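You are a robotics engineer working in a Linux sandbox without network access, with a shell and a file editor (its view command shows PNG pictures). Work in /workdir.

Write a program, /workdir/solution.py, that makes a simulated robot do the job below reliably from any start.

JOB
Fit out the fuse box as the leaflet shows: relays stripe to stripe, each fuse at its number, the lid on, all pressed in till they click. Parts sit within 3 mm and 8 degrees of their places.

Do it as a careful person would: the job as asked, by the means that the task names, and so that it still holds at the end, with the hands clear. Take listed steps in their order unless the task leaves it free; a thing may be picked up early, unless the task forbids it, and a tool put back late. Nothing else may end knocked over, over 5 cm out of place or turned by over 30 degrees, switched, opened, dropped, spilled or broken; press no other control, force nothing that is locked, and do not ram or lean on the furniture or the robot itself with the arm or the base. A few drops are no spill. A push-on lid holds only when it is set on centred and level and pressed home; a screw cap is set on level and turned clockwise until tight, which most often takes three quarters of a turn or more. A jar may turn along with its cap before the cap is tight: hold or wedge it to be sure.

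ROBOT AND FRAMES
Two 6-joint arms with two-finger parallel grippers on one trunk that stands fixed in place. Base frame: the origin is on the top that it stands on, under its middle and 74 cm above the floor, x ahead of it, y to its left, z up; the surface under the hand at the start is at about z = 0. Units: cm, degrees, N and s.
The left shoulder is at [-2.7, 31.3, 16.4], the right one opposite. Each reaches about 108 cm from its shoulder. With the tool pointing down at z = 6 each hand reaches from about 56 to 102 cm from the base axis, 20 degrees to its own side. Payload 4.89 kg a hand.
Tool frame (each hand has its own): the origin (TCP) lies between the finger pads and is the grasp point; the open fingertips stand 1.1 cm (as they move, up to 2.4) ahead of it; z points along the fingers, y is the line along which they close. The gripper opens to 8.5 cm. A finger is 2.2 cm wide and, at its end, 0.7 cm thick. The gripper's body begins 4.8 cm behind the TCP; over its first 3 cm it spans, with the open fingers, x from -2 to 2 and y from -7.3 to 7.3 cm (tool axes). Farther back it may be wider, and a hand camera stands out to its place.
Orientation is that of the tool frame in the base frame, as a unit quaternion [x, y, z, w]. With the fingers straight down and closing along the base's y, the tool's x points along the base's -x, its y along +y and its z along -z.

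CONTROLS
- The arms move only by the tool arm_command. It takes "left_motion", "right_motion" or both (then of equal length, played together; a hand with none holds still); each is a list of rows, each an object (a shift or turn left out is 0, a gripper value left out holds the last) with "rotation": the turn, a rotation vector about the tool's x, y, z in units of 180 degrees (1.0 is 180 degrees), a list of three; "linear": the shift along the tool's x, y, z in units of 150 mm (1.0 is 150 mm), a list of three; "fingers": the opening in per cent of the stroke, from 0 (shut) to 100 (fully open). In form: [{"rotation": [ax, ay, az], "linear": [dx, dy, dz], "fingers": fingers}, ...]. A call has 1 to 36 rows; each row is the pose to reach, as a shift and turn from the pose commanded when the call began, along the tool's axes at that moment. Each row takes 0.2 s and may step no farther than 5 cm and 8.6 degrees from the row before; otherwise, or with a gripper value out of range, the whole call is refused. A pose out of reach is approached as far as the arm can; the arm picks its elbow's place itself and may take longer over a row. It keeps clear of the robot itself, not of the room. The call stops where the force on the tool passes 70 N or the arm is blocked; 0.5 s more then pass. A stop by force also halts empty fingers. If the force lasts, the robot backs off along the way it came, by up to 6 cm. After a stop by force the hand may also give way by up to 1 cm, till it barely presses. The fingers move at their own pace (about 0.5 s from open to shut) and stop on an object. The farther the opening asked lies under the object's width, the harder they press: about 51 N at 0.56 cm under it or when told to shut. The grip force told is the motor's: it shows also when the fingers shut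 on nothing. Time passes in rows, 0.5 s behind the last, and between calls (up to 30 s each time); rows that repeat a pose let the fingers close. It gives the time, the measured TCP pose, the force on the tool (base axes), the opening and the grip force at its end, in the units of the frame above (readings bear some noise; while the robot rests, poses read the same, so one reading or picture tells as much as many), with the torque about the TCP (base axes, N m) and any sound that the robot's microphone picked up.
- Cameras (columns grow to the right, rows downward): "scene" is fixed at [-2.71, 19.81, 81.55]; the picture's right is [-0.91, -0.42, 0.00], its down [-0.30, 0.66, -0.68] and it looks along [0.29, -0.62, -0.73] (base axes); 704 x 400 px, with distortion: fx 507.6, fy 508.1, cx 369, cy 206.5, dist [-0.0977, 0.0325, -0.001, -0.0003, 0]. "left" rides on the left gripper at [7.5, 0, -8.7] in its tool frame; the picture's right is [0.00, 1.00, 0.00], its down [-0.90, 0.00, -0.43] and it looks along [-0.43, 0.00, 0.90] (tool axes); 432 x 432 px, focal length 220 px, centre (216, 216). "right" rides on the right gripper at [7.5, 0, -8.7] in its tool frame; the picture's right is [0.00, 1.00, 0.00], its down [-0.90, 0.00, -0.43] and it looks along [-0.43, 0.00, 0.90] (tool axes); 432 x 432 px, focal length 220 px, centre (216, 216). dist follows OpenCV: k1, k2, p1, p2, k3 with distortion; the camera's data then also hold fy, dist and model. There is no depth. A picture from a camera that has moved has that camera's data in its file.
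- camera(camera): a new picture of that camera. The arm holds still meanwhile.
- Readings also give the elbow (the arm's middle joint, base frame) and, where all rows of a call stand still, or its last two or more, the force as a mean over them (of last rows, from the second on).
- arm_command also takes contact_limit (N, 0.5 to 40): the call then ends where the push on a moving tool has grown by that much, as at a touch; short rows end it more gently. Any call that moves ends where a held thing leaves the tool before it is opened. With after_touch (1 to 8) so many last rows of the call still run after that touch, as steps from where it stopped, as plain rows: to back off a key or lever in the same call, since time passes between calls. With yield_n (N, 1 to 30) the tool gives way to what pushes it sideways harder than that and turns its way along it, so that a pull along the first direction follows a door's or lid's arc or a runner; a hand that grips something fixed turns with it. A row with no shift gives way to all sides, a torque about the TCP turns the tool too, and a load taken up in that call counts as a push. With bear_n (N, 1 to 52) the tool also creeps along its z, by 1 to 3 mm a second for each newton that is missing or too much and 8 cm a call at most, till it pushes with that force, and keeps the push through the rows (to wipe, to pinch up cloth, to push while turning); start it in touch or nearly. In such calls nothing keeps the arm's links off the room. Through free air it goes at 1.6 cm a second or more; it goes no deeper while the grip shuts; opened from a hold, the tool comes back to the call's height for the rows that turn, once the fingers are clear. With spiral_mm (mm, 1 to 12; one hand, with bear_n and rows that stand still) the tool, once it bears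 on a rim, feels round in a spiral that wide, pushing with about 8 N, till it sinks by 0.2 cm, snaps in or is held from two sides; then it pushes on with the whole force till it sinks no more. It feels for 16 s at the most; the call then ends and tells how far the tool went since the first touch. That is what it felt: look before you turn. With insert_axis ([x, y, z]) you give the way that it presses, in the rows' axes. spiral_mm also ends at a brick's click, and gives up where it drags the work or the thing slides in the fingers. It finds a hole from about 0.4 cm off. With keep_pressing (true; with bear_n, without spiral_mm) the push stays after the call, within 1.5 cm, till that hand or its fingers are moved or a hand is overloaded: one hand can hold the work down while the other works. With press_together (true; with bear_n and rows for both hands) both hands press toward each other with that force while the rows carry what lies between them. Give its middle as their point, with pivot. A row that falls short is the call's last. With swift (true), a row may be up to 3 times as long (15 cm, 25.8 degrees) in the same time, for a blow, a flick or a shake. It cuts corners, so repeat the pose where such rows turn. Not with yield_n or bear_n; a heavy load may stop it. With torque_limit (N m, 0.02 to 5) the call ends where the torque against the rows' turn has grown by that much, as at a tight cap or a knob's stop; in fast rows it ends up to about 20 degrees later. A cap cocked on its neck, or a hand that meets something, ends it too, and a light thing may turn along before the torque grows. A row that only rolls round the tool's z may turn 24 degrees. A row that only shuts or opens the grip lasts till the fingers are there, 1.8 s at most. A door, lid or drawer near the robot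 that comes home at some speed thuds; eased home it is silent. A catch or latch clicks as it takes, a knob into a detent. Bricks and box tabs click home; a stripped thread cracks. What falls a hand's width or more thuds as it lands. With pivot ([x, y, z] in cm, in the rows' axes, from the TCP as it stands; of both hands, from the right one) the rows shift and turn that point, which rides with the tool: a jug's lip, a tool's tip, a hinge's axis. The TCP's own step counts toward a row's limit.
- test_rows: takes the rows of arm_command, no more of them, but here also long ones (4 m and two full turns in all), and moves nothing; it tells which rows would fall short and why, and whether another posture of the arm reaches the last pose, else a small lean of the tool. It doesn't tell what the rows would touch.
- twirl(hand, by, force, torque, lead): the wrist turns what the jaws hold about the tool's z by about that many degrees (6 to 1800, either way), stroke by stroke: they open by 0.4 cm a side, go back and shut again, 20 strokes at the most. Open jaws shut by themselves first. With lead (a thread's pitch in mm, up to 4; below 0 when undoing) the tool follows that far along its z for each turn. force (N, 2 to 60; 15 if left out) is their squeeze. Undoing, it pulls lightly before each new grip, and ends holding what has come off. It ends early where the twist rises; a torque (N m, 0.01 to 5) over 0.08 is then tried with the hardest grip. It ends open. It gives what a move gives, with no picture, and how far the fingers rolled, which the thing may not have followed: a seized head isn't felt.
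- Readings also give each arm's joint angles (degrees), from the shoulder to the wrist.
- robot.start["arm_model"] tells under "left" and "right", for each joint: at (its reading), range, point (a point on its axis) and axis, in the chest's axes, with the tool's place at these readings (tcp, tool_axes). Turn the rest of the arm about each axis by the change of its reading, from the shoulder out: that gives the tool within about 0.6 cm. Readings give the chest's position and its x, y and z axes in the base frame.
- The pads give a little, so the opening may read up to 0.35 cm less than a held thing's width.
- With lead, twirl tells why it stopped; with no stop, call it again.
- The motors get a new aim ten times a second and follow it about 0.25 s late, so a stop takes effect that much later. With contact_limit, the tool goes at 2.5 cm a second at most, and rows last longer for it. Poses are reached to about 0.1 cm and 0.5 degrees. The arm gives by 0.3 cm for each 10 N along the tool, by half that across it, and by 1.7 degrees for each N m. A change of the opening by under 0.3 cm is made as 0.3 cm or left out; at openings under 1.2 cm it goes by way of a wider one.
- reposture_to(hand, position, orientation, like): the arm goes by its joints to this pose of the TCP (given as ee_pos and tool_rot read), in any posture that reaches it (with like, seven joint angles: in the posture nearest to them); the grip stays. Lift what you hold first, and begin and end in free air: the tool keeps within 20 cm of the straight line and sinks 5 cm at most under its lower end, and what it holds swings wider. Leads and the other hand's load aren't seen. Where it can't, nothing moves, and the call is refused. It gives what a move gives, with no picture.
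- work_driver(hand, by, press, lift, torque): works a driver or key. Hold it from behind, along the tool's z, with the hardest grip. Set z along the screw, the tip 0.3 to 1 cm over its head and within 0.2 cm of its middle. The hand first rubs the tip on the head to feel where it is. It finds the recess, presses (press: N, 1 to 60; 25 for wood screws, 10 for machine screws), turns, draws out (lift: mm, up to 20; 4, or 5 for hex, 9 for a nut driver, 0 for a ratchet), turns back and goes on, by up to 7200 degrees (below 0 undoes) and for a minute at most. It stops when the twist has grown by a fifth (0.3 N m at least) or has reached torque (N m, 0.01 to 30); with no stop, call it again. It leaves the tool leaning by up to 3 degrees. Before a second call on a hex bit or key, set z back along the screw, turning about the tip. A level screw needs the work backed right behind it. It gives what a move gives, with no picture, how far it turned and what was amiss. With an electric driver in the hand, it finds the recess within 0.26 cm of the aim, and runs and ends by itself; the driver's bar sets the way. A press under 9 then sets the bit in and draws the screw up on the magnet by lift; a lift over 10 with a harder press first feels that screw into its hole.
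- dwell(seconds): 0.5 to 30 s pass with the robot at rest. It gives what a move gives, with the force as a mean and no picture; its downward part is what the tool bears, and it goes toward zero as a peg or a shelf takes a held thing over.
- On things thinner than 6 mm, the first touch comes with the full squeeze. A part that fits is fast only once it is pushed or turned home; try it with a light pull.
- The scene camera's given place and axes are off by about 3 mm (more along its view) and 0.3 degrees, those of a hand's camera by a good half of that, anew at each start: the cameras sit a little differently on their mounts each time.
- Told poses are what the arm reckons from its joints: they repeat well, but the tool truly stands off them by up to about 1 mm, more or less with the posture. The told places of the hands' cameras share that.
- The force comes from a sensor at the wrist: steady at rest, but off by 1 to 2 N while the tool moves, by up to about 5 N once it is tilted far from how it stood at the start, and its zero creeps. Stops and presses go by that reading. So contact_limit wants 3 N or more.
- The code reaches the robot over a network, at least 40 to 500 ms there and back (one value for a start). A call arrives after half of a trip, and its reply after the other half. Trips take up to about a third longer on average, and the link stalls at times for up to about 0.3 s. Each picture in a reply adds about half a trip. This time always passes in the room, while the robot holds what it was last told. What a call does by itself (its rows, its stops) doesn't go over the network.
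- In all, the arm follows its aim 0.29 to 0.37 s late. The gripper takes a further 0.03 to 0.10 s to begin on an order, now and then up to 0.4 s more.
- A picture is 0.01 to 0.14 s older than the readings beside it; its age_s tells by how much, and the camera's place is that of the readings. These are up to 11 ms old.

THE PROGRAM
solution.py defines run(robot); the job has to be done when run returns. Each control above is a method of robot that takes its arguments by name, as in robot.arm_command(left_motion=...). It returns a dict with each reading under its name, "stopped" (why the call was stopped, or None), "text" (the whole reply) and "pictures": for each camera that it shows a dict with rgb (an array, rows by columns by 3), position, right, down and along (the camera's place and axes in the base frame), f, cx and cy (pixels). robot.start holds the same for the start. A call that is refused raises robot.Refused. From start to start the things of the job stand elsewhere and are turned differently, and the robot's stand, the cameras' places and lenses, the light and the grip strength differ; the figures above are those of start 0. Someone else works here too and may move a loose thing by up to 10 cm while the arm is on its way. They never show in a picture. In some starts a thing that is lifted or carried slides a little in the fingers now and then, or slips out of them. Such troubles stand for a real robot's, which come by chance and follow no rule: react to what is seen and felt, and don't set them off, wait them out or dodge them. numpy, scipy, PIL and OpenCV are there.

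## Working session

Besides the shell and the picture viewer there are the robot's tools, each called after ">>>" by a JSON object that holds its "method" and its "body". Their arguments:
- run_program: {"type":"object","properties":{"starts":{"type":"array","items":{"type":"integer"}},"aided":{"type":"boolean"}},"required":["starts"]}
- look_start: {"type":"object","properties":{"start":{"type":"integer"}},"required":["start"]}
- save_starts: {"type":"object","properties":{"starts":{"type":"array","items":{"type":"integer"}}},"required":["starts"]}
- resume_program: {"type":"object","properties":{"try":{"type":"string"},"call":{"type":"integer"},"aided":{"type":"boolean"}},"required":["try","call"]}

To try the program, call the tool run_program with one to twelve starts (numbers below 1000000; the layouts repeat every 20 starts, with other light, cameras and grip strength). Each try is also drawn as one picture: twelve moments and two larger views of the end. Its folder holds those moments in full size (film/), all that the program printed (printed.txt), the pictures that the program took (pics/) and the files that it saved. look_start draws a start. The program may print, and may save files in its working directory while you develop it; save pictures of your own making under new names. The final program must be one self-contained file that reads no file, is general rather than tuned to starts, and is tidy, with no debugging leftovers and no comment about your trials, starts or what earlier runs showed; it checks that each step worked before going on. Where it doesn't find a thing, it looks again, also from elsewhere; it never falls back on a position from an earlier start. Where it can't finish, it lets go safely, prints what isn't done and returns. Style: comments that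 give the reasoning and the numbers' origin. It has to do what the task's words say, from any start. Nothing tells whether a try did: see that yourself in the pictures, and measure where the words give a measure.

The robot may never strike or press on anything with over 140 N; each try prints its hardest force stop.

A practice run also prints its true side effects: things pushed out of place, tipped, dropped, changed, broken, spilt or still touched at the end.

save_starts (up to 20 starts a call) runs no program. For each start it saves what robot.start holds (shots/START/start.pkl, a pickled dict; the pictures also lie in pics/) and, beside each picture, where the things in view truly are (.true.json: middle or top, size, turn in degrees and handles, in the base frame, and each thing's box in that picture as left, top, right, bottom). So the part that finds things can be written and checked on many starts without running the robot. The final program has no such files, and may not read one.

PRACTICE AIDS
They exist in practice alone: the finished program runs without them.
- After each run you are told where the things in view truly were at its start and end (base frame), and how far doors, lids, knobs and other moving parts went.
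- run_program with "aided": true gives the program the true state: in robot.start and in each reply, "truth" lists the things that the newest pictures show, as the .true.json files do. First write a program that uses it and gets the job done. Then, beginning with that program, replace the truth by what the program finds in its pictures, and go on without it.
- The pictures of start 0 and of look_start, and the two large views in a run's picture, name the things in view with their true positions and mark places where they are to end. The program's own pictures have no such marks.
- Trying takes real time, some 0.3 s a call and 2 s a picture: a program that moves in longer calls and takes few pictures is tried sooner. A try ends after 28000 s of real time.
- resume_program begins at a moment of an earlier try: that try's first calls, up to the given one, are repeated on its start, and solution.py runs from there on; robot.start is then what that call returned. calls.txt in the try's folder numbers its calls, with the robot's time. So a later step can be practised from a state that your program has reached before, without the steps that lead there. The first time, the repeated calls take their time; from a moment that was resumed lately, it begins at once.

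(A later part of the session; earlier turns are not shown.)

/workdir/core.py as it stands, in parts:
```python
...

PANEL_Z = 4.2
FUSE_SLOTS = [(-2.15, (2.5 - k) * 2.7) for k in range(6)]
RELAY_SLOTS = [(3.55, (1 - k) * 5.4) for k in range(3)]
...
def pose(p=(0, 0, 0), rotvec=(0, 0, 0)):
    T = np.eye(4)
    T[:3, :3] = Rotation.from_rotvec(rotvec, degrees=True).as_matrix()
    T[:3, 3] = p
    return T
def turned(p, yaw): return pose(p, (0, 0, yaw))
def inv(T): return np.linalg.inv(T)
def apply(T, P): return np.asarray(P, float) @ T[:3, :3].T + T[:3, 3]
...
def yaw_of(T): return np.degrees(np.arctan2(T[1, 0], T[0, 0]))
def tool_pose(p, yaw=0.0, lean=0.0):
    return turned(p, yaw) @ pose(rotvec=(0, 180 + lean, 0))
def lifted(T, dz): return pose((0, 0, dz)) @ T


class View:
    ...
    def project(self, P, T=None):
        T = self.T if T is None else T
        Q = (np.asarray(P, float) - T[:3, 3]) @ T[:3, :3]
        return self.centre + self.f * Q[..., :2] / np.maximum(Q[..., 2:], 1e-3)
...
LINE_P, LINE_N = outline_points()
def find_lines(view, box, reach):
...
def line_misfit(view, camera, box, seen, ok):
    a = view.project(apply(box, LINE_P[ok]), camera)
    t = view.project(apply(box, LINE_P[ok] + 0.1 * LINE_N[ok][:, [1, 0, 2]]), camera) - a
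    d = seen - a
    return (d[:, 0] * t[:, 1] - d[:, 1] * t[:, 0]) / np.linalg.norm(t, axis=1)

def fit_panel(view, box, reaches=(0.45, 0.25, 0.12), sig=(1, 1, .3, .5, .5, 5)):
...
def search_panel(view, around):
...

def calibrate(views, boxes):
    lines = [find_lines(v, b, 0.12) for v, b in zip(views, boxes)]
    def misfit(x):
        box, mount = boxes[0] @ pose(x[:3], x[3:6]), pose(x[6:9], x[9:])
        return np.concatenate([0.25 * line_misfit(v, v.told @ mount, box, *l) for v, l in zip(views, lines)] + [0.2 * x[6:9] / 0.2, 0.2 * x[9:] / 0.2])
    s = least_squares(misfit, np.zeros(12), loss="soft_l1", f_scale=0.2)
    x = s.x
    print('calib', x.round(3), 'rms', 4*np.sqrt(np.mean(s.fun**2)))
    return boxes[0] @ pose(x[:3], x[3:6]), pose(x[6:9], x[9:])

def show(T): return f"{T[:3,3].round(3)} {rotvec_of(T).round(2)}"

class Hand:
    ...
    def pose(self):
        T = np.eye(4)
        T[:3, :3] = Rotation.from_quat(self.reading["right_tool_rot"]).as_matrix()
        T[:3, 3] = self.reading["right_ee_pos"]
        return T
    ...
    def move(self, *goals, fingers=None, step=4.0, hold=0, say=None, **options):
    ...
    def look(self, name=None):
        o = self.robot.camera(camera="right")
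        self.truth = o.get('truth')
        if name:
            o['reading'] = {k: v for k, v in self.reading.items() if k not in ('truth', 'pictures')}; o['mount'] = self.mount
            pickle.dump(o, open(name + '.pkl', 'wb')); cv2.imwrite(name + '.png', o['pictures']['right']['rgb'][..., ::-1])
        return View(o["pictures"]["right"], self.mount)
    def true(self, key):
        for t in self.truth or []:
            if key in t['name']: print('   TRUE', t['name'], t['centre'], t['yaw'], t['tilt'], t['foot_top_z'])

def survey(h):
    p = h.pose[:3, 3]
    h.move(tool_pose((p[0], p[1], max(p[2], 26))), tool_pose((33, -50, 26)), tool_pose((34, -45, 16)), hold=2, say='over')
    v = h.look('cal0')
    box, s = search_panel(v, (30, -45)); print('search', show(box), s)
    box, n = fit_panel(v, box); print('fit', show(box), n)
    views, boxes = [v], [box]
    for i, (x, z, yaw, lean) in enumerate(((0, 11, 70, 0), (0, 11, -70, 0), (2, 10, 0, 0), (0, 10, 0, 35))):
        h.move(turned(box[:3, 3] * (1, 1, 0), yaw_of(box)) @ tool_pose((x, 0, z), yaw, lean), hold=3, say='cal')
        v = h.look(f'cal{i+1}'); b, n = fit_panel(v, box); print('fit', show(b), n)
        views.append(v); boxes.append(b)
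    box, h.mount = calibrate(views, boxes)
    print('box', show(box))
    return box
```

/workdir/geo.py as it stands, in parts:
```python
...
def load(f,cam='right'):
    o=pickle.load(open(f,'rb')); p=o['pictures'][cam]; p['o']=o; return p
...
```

View /workdir/m.png

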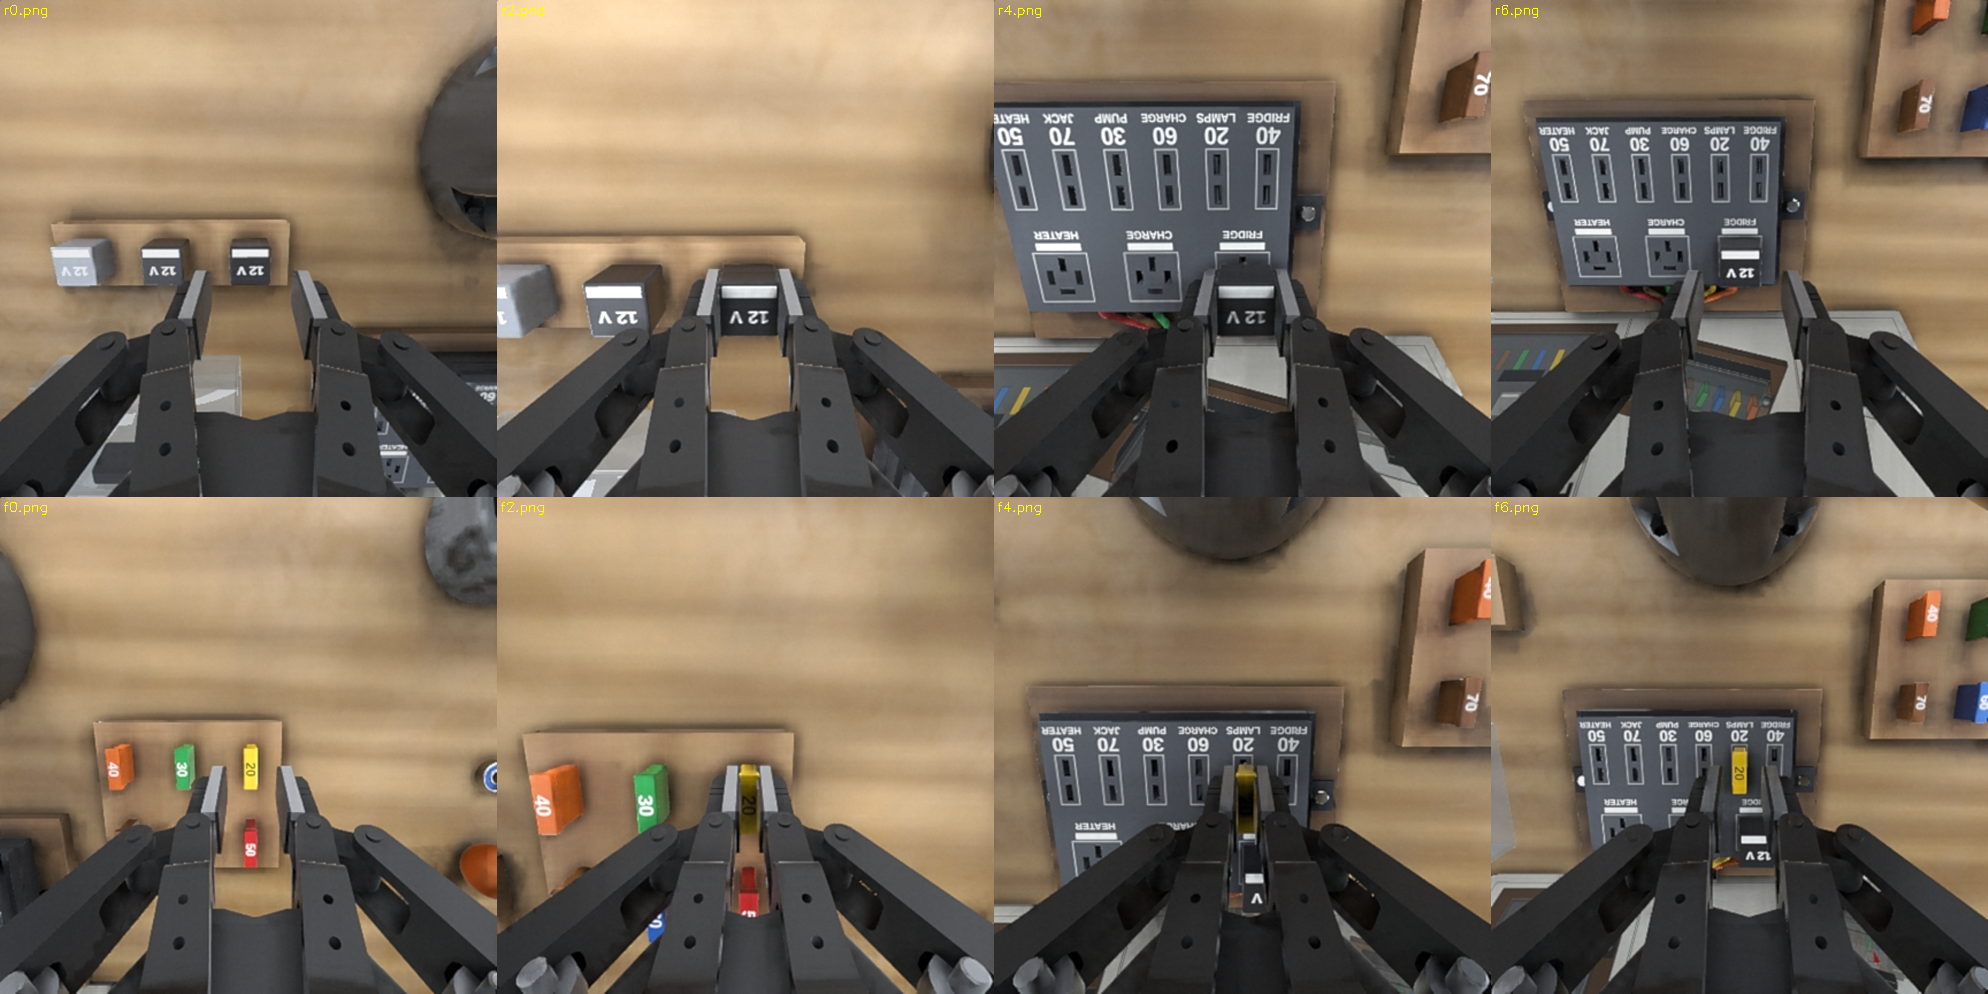

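```bash
cd /workdir; cat > dev.py <<'E'
from core import *
def ld(f):
    o=pickle.load(open(f,'rb')); v=View(o['pictures']['right'],o.get('mount')); r=o['reading']
    T=np.eye(4);T[:3,:3]=Rotation.from_quat(r['right_tool_rot']).as_matrix();T[:3,3]=r['right_ee_pos']
    v.tool=T; v.o=o; return v
def zoom(v,box,sc,pts=(),lines=(),gamma=1):
    x0,y0,x1,y1=box
    im=cv2.resize(v.rgb[y0:y1,x0:x1],None,fx=sc,fy=sc,interpolation=cv2.INTER_CUBIC)
    im=(255*(im/255.)**gamma).astype(np.uint8)[...,::-1].copy()
    f=lambda q:tuple(np.round((np.array(q)-[x0,y0]+.5)*sc-.5).astype(int))
    for q in pts: cv2.circle(im,f(q),1,(0,0,255),-1)
    for a,b in lines: cv2.line(im,f(a),f(b),(255,0,255),1)
    return im
def cuboid(v,T,hx,hy,z0,z1):
    c=[(sx*hx,sy*hy,z) for z in(z0,z1) for sx,sy in((-1,-1),(-1,1),(1,1),(1,-1))]
    q=v.project(apply(T,c)); e=[(0,1),(4,5),(5,6),(6,7),(7,4),(0,4),(1,5)]
    return [(q[a],q[b]) for a,b in e]
E
python3 - <<'E'
from dev import *
ims=[]
box=turned((29.936,-44.839,4.304),0.03)
for n,hx,hy,top,bot in(('r4',1.4,1.4,-.4,-3.1),('f4',1.5,.5,-.68,-3.0),('f2',1.5,.5,-.68,-3.0)):
    v=ld(f'runs/007_start0/{n}.pkl')
    print(show(inv(v.tool)@v.told),'|',show(inv(v.tool)@v.T))
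    ims.append(zoom(v,(180,200,260,310),8,v.project(apply(box,LINE_P)),cuboid(v,turned(v.tool[:3,3],0),hx,hy,bot,top),.6))
cv2.imwrite('m.png',np.hstack(ims))
for s in range(20):
    d=pickle.load(open(f'shots/{s}/start.pkl','rb')); v=View(d['pictures']['right'])
    T=np.eye(4);T[:3,:3]=Rotation.from_quat(d['right_tool_rot']).as_matrix();T[:3,3]=d['right_ee_pos']
    M=inv(T)@v.told; print(s,M[:3,3].round(2),M[:3,2].round(3),M[:3,0].round(3))
E
```

```text
[ 7.469  0.143 -8.685] [-19.95 -19.88  88.35] | [ 7.389 -0.01  -8.694] [-19.98 -20.02  88.35]
[ 7.485  0.17  -8.623] [-19.94 -19.94  88.42] | [ 7.404  0.017 -8.632] [-19.97 -20.08  88.43]
[ 7.471  0.17  -8.677] [-19.96 -19.97  88.4 ] | [ 7.39   0.017 -8.686] [-19.99 -20.11  88.4 ]
0 [ 7.46  0.14 -8.66] [-0.43   0.     0.903] [-0.  1. -0.]
1 [ 7.68  0.04 -8.64] [-0.432 -0.     0.902] [-0.001  1.     0.   ]
2 [ 7.52 -0.18 -8.64] [-0.43  -0.     0.903] [0. 1. 0.]
3 [ 7.6  -0.07 -8.65] [-0.43   0.001  0.903] [ 0.001  1.    -0.   ]
4 [ 7.46 -0.14 -8.67] [-0.43   0.001  0.903] [ 0.001  1.    -0.001]
5 [ 7.33  0.05 -8.64] [-0.428 -0.001  0.904] [-0.001  1.     0.001]
6 [ 7.59 -0.14 -8.66] [-0.431 -0.     0.903] [0. 1. 0.]
7 [ 7.4   0.13 -8.68] [-0.43  -0.001  0.903] [0.001 1.    0.001]
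8 [ 7.62  0.14 -8.65] [-0.431  0.001  0.902] [ 0.     1.    -0.001]
9 [ 7.6   0.09 -8.68] [-0.429  0.     0.903] [-0.     1.    -0.001]
10 [ 7.35 -0.   -8.66] [-0.43   0.002  0.903] [ 0.     1.    -0.002]
11 [ 7.54  0.14 -8.67] [-0.429  0.     0.903] [-0.001  1.    -0.   ]
12 [ 7.58 -0.16 -8.64] [-0.43  -0.001  0.903] [-0.001  1.     0.   ]
13 [ 7.35  0.08 -8.63] [-0.43   0.     0.903] [-0.001  1.    -0.001]
14 [ 7.54  0.19 -8.63] [-0.429  0.001  0.903] [-0.     1.    -0.001]
15 [ 7.42 -0.09 -8.66] [-0.431 -0.     0.902] [-0.001  1.    -0.   ]
16 [ 7.64 -0.05 -8.66] [-0.431 -0.001  0.902] [-0.001  1.     0.001]
17 [ 7.47 -0.17 -8.61] [-0.43  -0.002  0.903] [0.    1.    0.002]
18 [ 7.64  0.05 -8.66] [-0.431 -0.001  0.902] [-0.002  1.     0.   ]
19 [ 7.58 -0.13 -8.63] [-0.431  0.001  0.902] [-0.     1.    -0.001]
```

View /workdir/m.png

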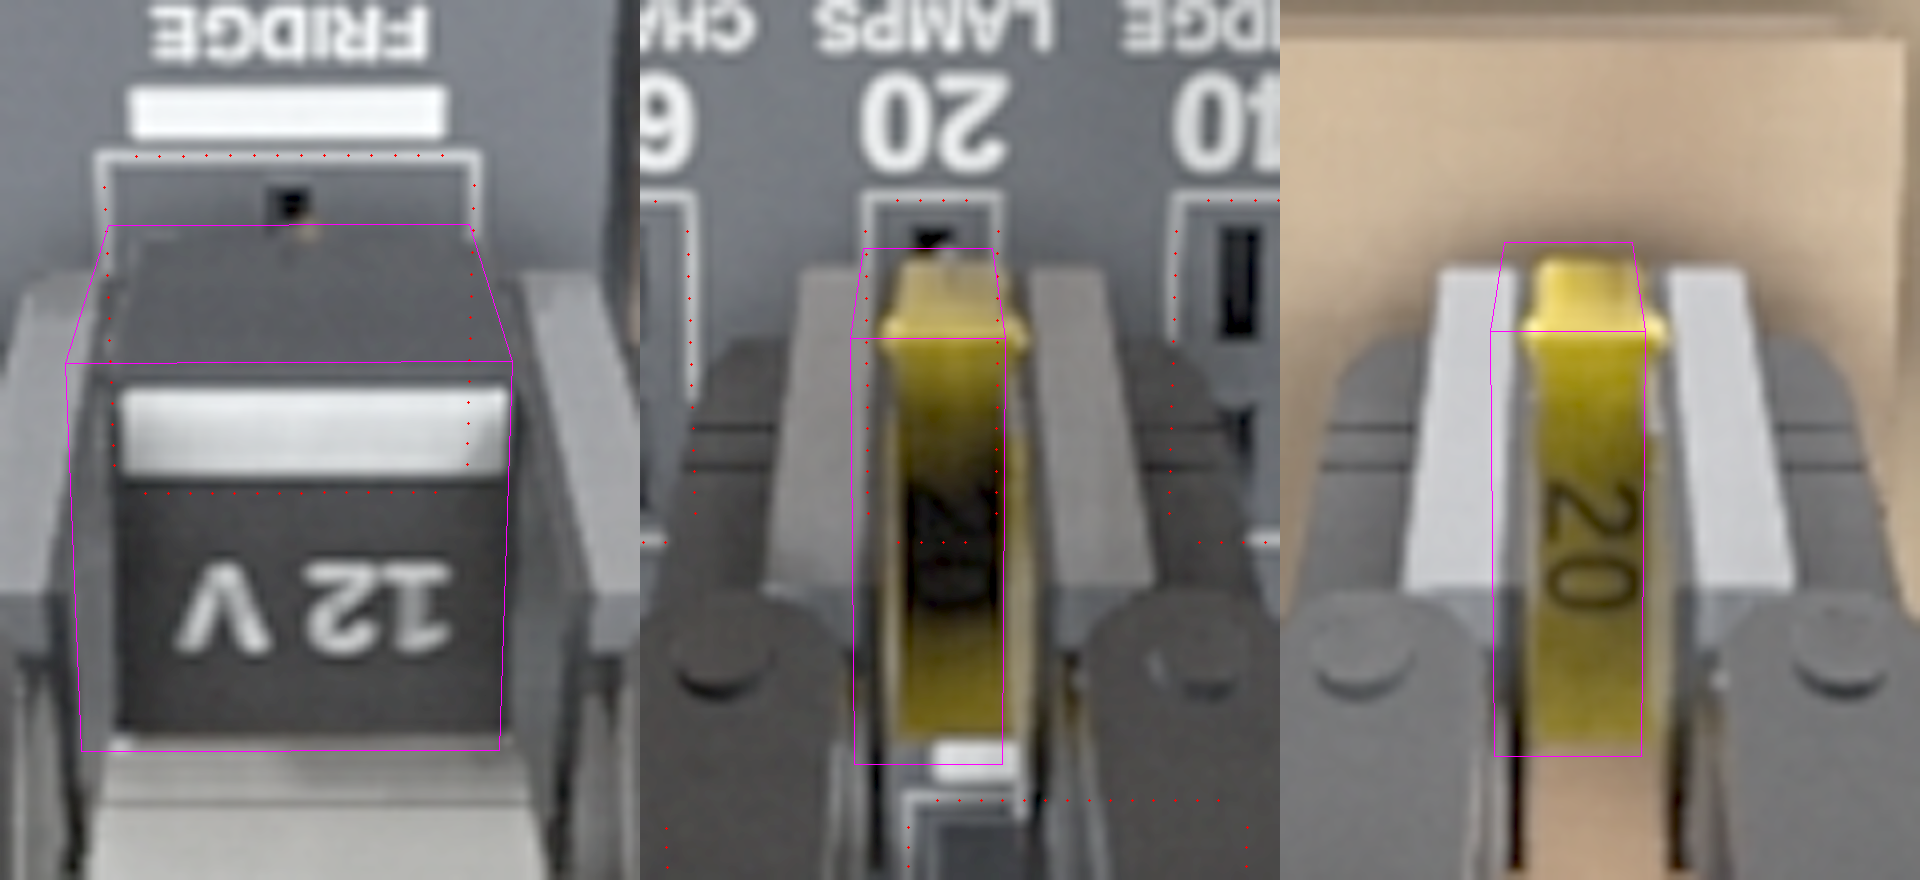

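```bash
cd /workdir
python3 - <<'E'
import re
s=open('core.py').read()
s=s.replace('PANEL_Z = 4.2','PANEL_Z = 4.3')
a=s.index('def calibrate');b=s.index('def show')
s=s[:a]+'''def finger_middle(view):
    g = cv2.Sobel(view.grey, cv2.CV_32F, 1, 0, ksize=3)[236:276]
    g = np.sign(g) * np.sqrt(abs(g))
    d = np.arange(1, 38, 0.5)
    cols = np.arange(205, 226.01, 0.05)
    rows = np.arange(len(g))[:, None]
    at = lambda c: map_coordinates(g, np.broadcast_arrays(rows, c), order=3)
    score = []
    for c in cols:
        a, b = at(c - d), at(c + d)
        score.append(-(a * b).sum() / np.sqrt((a * a).sum() * (b * b).sum()))
    return cols[np.argmax(score)], max(score)

def calibrate(views, boxes, finger_view, finger_tool):
    lines = [find_lines(v, b, 0.12) for v, b in zip(views, boxes)]
    col, q = finger_middle(finger_view)
    pad = apply(finger_tool, (1.1, 0, 0.5))
    def level(x): return turned((boxes[0][0, 3] + x[0], boxes[0][1, 3] + x[1], PANEL_Z), yaw_of(boxes[0]) + x[2])
    def misfit(x):
        box, mount = level(x), pose(x[3:6], x[6:])
        return np.concatenate([0.25 * line_misfit(v, v.told @ mount, box, *l) for v, l in zip(views, lines)] + [0.2 * x[3:6] / 0.15, 0.2 * x[6:] / 0.2,
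            np.repeat(finger_view.project(pad, finger_view.told @ mount)[0] - col, 100)])
    s = least_squares(misfit, np.zeros(9), loss="soft_l1", f_scale=0.2)
    x = s.x
    print('calib', x.round(3), 'rms', round(4*np.sqrt(np.mean(s.fun**2)),2), 'finger', round(col,2), round(q,2))
    return level(x), pose(x[3:6], x[6:])

'''+s[b:]
a=s.index('def survey')
s=s[:a]
open('core.py','w').write(s)
E
cat > exp2.py <<'E'
def survey(h):
    p = h.pose[:3, 3]
    h.move(tool_pose((p[0], p[1], max(p[2], 26))), tool_pose((28, -68, 24), 0, 10), fingers=8.5, hold=2); h.look('s0')
    h.move(tool_pose((33, -45, 22), 0, 10), hold=2); v = h.look('s1')
    box, s = search_panel(v, (30, -45))
    box, n = fit_panel(v, box); print('fit', show(box), n, round(s))
    views, boxes = [], []
    for i, (x, z, yaw, lean) in enumerate(((2, 11, 0, 10), (0, 11, 0, 38))):
        h.move(turned(box[:3, 3] * (1, 1, 0), yaw_of(box)) @ tool_pose((x, 0, z), yaw, lean), hold=3)
        v = h.look(f'cal{i+1}'); b, n = fit_panel(v, box); print('fit', show(b), n)
        views.append(v); boxes.append(b)
    h.move(tool_pose((32, -32, 16), 0, 15), tool_pose((26, -22, 16), 0, 15), fingers=0, hold=3); v = h.look('s2')
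    box, h.mount = calibrate(views, boxes, v, h.pose)
    print('box', show(box))
    return box

def find(h, name, near=None):
    c = [t for t in h.truth if t['name'] == name]
    if near is not None: c.sort(key=lambda t: np.linalg.norm(np.array(t['centre'][:2]) - near[:2]))
    return c[0] if c else None
def rel(h, name, tag):
    t = find(h, name, h.pose[:3, 3])
    print('  ', tag, name, t and ((np.array(t['centre']) - h.pose[:3, 3]).round(2), t['yaw'], t['tilt']), 'w', h.reading['right_width'])
    return t

def press(h, at, lean, tag, direction=np.array([1., 0, 0])):
    L = np.radians(lean)
    for F in (14, 24, 34, 44, 54):
        z = h.pose[2, 3]
        g = at.copy(); g[2, 3] = z - F * (0.03 * np.cos(L) ** 2 + 0.015 * np.sin(L) ** 2)
        g[:3, 3] -= direction * 0.015 * F * np.sin(L) * np.cos(L)
        h.move(g, step=.25, hold=1, say=f'   push{F}')
        if 'heard' in h.reading: break
    g = at.copy(); g[2, 3] = h.pose[2, 3]
    h.move(g, hold=1)
    return g

def run(robot):
    h = Hand(robot)
    box = survey(h)
    jobs = [('black relay', (14.5,-62.5), RELAY_SLOTS[0], 10), ('grey relay', (14.5,-74.5), RELAY_SLOTS[1], 10), ('black relay', (14.5,-68.5), RELAY_SLOTS[2], 10),
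            ('orange fuse', (16.9,-27.3), FUSE_SLOTS[0], 38), ('yellow fuse', (16.9,-17.7), FUSE_SLOTS[1], 15), ('blue fuse', (23.1,-22.5), FUSE_SLOTS[2], 15),
            ('green fuse', (16.9,-22.5), FUSE_SLOTS[3], 15), ('brown fuse', (23.1,-27.3), FUSE_SLOTS[4], 15), ('red fuse', (23.1,-17.7), FUSE_SLOTS[5], 15)]
    for i, (name, xy, (u, v), L) in enumerate(jobs):
        relay = 'relay' in name
        print('==', name)
        a = np.radians(L)
        off = np.array([1.5 * np.sin(a), 0, (3.4 if relay else 3.2) + 1.5 * np.cos(a)])
        foot = 0.7 if relay else 0.6
        g = tool_pose(np.r_[xy, 0] + off, 0, L)
        via = tool_pose((31, -60 if relay else -28, 13), 0, L)
        here = h.aim.copy(); here[2, 3] = max(here[2, 3], 13)
        pre = [tool_pose((32,-35,16),0,L), tool_pose((32,-50,16),0,L)] if i == 0 else []
        h.move(here, *pre, via, lifted(g, 4.5), fingers=4.2 if relay else 2.4, hold=2, say='  above'); h.look(f'p{i}a'); t = rel(h, name, 'pre')
        h.move(g, step=1.5, hold=1)
        h.move(g, fingers=0, hold=1, say='  grip'); h.look(f'p{i}b'); rel(h, name, 'grip')
        hand = tool_pose(off - (0, 0, foot), 0, L)
        s = box @ pose((u, v, 0.6)) @ hand
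        h.move(lifted(g, 2), step=0.7)
        up = lifted(g, 0); up[2, 3] = 13; top = s.copy(); top[2, 3] = 13
        h.move(up, via, top, s, hold=2, say='  hover'); w = h.look(f'p{i}c'); t = rel(h, name, 'hover')
        if h.reading['right_width'] < .5 or t is None or np.linalg.norm(np.array(t['centre'])-h.pose[:3,3])>4:
            print('LOST', name, t); h.move(top, fingers=8.5, hold=2); h.look(f'p{i}lost'); h.true(name); continue
        b, n = fit_panel(w, box, (0.25, 0.12), (1, 1, .05, .1, .1, 1)); print('   fit', (b[:3,3]-box[:3,3]).round(2), n)
        err = h.pose[:3, 3] - s[:3, 3]
        s = pose(np.r_[(b[:2, 3] - box[:2, 3]) - err[:2], 0]) @ s
        h.move(s, lifted(s, -1.0), step=.3, hold=1, say='   enter')
        e = press(h, s, L, name)
        h.move(e, fingers=4.0 if relay else 1.7, hold=1)
        h.move(lifted(e, 5), step=2, hold=1); h.look(f'p{i}d')
        print('   END', {k: v for k, v in (find(h, name, h.pose[:3,3]) or {}).items() if k in ('centre', 'yaw', 'tilt')})
    print('== lid')
    c = turned(box[:3, 3] * (1, 1, 0), yaw_of(box))
    h.move(c @ tool_pose((0, 0, 14), 0, 0), c @ tool_pose((0, 0, 14), 90, 0), fingers=8.5, hold=3); w = h.look('l0')
    b, n = fit_panel(w, box, (0.25, 0.12), (1, 1, .05, .1, .1, 1)); print('   fit', (b[:3,3]-box[:3,3]).round(2), n)
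    h.move(tool_pose((30, -66, 18), 90), hold=2); h.look('l1'); t = rel(h, 'fuse box lid', 'look')
    g = tool_pose((*t['centre'][:2], 7.3), t['yaw'] + 180)
    h.move(lifted(g, 4), fingers=4, hold=2); h.look('l2'); t = rel(h, 'fuse box lid', 'pre')
    g = tool_pose((*t['centre'][:2], 7.3), t['yaw'] + 180)
    h.move(lifted(g, 4), g, step=1.5, hold=1, say='  down')
    h.move(g, fingers=0, hold=1, say='  grip'); h.look('l3'); rel(h, 'fuse box lid', 'grip')
    s = turned(b[:3, 3] * (1, 1, 0), yaw_of(b)) @ tool_pose((0, 0, 7.3 + 4.8), 90)
    h.move(lifted(g, 8.5), lifted(s, 3.7), hold=2, say='  over'); h.look('l4'); rel(h, 'fuse box lid', 'over')
    h.move(s, step=1, hold=2, say='  hover'); h.look('l5'); rel(h, 'fuse box lid', 'hover')
    h.move(lifted(s, -2.5), contact_limit=5, step=.3, say='  enter')
    e = press(h, s, 0, 'lid')
    h.move(e, fingers=4, hold=1)
    h.move(lifted(e, 6), step=2, hold=1); h.look('l6'); h.true('lid')
E
cat core.py exp2.py > solution.py
```

```text
(no output)
```

>>> {"method": "run_program", "body": {"starts": [1], "aided": true}}

```text
start 1: the program ran to its end; ended at 286 s after 183 calls; force stops 0; side effects: none; picture: runs/008_start1/film.png
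truly, at the start (base frame, cm): orange fuse middle [16.9, -27.3, 2.3], turned -90.0 degrees; yellow fuse middle [16.9, -17.7, 2.3], turned -90.0 degrees; blue fuse middle [23.1, -22.5, 2.3], turned -90.0 degrees; green fuse middle [16.9, -22.5, 2.3], turned -90.0 degrees; brown fuse middle [23.1, -27.3, 2.3], turned -90.0 degrees; red fuse middle [23.1, -17.7, 2.3], turned -90.0 degrees; black relay middle [14.5, -62.5, 2.6], turned -90.0 degrees; grey relay middle [14.5, -74.5, 2.6], turned -90.0 degrees; black relay middle [14.5, -68.5, 2.6], turned -90.0 degrees; fuse box lid middle [29.7, -69.9, 3.3], turned -70.0 degrees; ball mast middle [26.5, 3.0, 5.3], turned -90.0 degrees; brass finial middle [27.5, 10.0, 2.1], turned -90.0 degrees; vane bearing middle [18.5, 3.0, 0.5], turned -90.0 degrees; compass cover middle [20.0, 10.0, 0.6], turned -90.0 degrees; vane arrow middle [35.0, 19.5, 2.5], turned -90.0 degrees; east arm middle [27.9, 24.2, 4.3], turned -90.0 degrees
truly, at the end (base frame, cm): orange fuse middle [22.8, -32.3, 0.4], turned -3.0 degrees; yellow fuse middle [27.8, -40.9, 4.9], turned -90.0 degrees; blue fuse middle [27.8, -43.6, 4.9], turned -90.0 degrees; green fuse middle [27.8, -46.4, 4.9], turned -90.0 degrees; brown fuse middle [27.8, -49.0, 5.0], turned -90.0 degrees; red fuse middle [27.8, -51.8, 4.9], turned -90.0 degrees; black relay middle [33.2, -39.6, 6.1], turned -90.0 degrees; grey relay middle [33.5, -45.0, 5.2], turned -90.0 degrees; black relay middle [33.5, -50.4, 5.3], turned -90.0 degrees; fuse box lid middle [30.1, -69.9, 3.3], turned -71.0 degrees; leaflet middle [50.1, -45.0, 13.3], turned -90.0 degrees; ball mast middle [26.5, 3.0, 5.3], turned -90.0 degrees; brass finial middle [27.5, 10.0, 2.1], turned -90.0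 degrees; vane bearing middle [18.5, 3.0, 0.5], turned -90.0 degrees; compass cover middle [20.0, 10.0, 0.6], turned -90.0 degrees; vane arrow middle [35.0, 19.5, 2.5], turned -90.0 degrees
, 'head pan, tilt': [-54.1, 63.7]}
   push34 at [28.12, -51.75, 7.28] err [0.24 0.02 0.48] [ 0.  -0.4 -0.2] F [5.9, 1.7, 12.8] T [0.06, -0.3, 0.02] w 0.92 50.7  {'clock': 245.3, 'head pan, tilt': [-54.1, 63.7], 'heard': 'snap'}
   END {'centre': [27.8, -51.8, 4.9], 'yaw': -90.0, 'tilt': 0}
== lid
   fit [ 0.18 -0.01 -0.  ] 118
   look fuse box lid (array([ -0.25,  -3.9 , -14.72]), -70.0, 0) w 8.53
   pre fuse box lid (array([-0.18, -0.91, -9.5 ]), -70.0, 0) w 4.0
  down at [29.89, -69.01, 8.79] err [0.19 0.89 1.49] [ 0.   0.4 -4.8] F [0.0, -0.3, 0.4] T [0.02, 0.0, 0.04] w 4.0 0.0  {'clock': 261.9, 'head pan, tilt': [-54.1, 63.7]}
  grip at [29.88, -69.01, 8.87] err [0.18 0.89 1.57] [-0.1  0.5 -4.8] F [-0.8, -0.6, 2.5] T [0.05, -0.01, 0.05] w 0.0 39.1  {'clock': 263.7, 'head pan, tilt': [-54.1, 63.7]}
   grip fuse box lid (array([ 0.22, -0.89, -5.67]), -71.0, 0) w 0.0
  over at [32.12, -44.17, 17.26] err [2.24 0.83 1.46] [-0.1  0.1 -4.7] F [-0.3, -0.4, 0.2] T [0.06, -0.07, 0.02] w 0.0 39.0  {'clock': 267.4, 'head pan, tilt': [-54.1, 63.7]}
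   over fuse box lid (array([ -2.02, -25.73, -13.96]), -71.0, 0) w 0.0
  hover at [32.15, -44.18, 13.56] err [2.27 0.82 1.46] [-0.1  0.1 -4.7] F [0.1, -0.4, 0.5] T [0.03, 0.02, 0.05] w 0.0 39.4  {'clock': 269.9, 'head pan, tilt': [-54.1, 63.7]}
   hover fuse box lid (array([ -2.05, -25.72, -10.26]), -71.0, 0) w 0.0
  enter at [32.17, -44.21, 11.02] err [2.29 0.79 1.42] [-0.1  0.1 -4.7] F [-0.4, -0.3, 0.6] T [0.04, -0.07, 0.03] w 0.0 39.0  {'clock': 272.9, 'head pan, tilt': [-54.1, 63.7]}
   push14 at [32.11, -44.17, 12.02] err [2.23 0.83 1.42] [-0.1  0.1 -4.7] F [0.1, 0.3, -0.8] T [-0.07, 0.01, 0.01] w 0.0 39.2  {'clock': 275.0, 'head pan, tilt': [-54.1, 63.7]}
   push24 at [32.13, -44.18, 12.73] err [2.25 0.82 1.43] [-0.1  0.1 -4.7] F [-0.4, -0.4, -0.7] T [0.05, -0.07, 0.0] w 0.0 39.5  {'clock': 276.8, 'head pan, tilt': [-54.1, 63.7]}
   push34 at [32.13, -44.17, 13.18] err [2.25 0.83 1.47] [-0.1  0.1 -4.7] F [-0.6, -0.2, -0.5] T [0.02, -0.09, 0.04] w 0.0 38.6  {'clock': 278.3, 'head pan, tilt': [-54.1, 63.7]}
   push44 at [32.13, -44.17, 13.26] err [2.25 0.83 1.4 ] [-0.1  0.1 -4.7] F [-0.3, -0.1, -0.6] T [-0.01, -0.07, 0.04] w 0.0 38.5  {'clock': 279.6, 'head pan, tilt': [-54.1, 63.7]}
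   push54 at [32.14, -44.17, 13.05] err [2.26 0.83 1.41] [-0.1  0.1 -4.7] F [-0.3, -0.1, -0.4] T [0.02, -0.05, 0.03] w 0.0 39.3  {'clock': 280.9, 'head pan, tilt': [-54.1, 63.7]}
   TRUE fuse box lid [30.1, -69.9, 3.3] -71.0 0 [0.0, 6.5]
```

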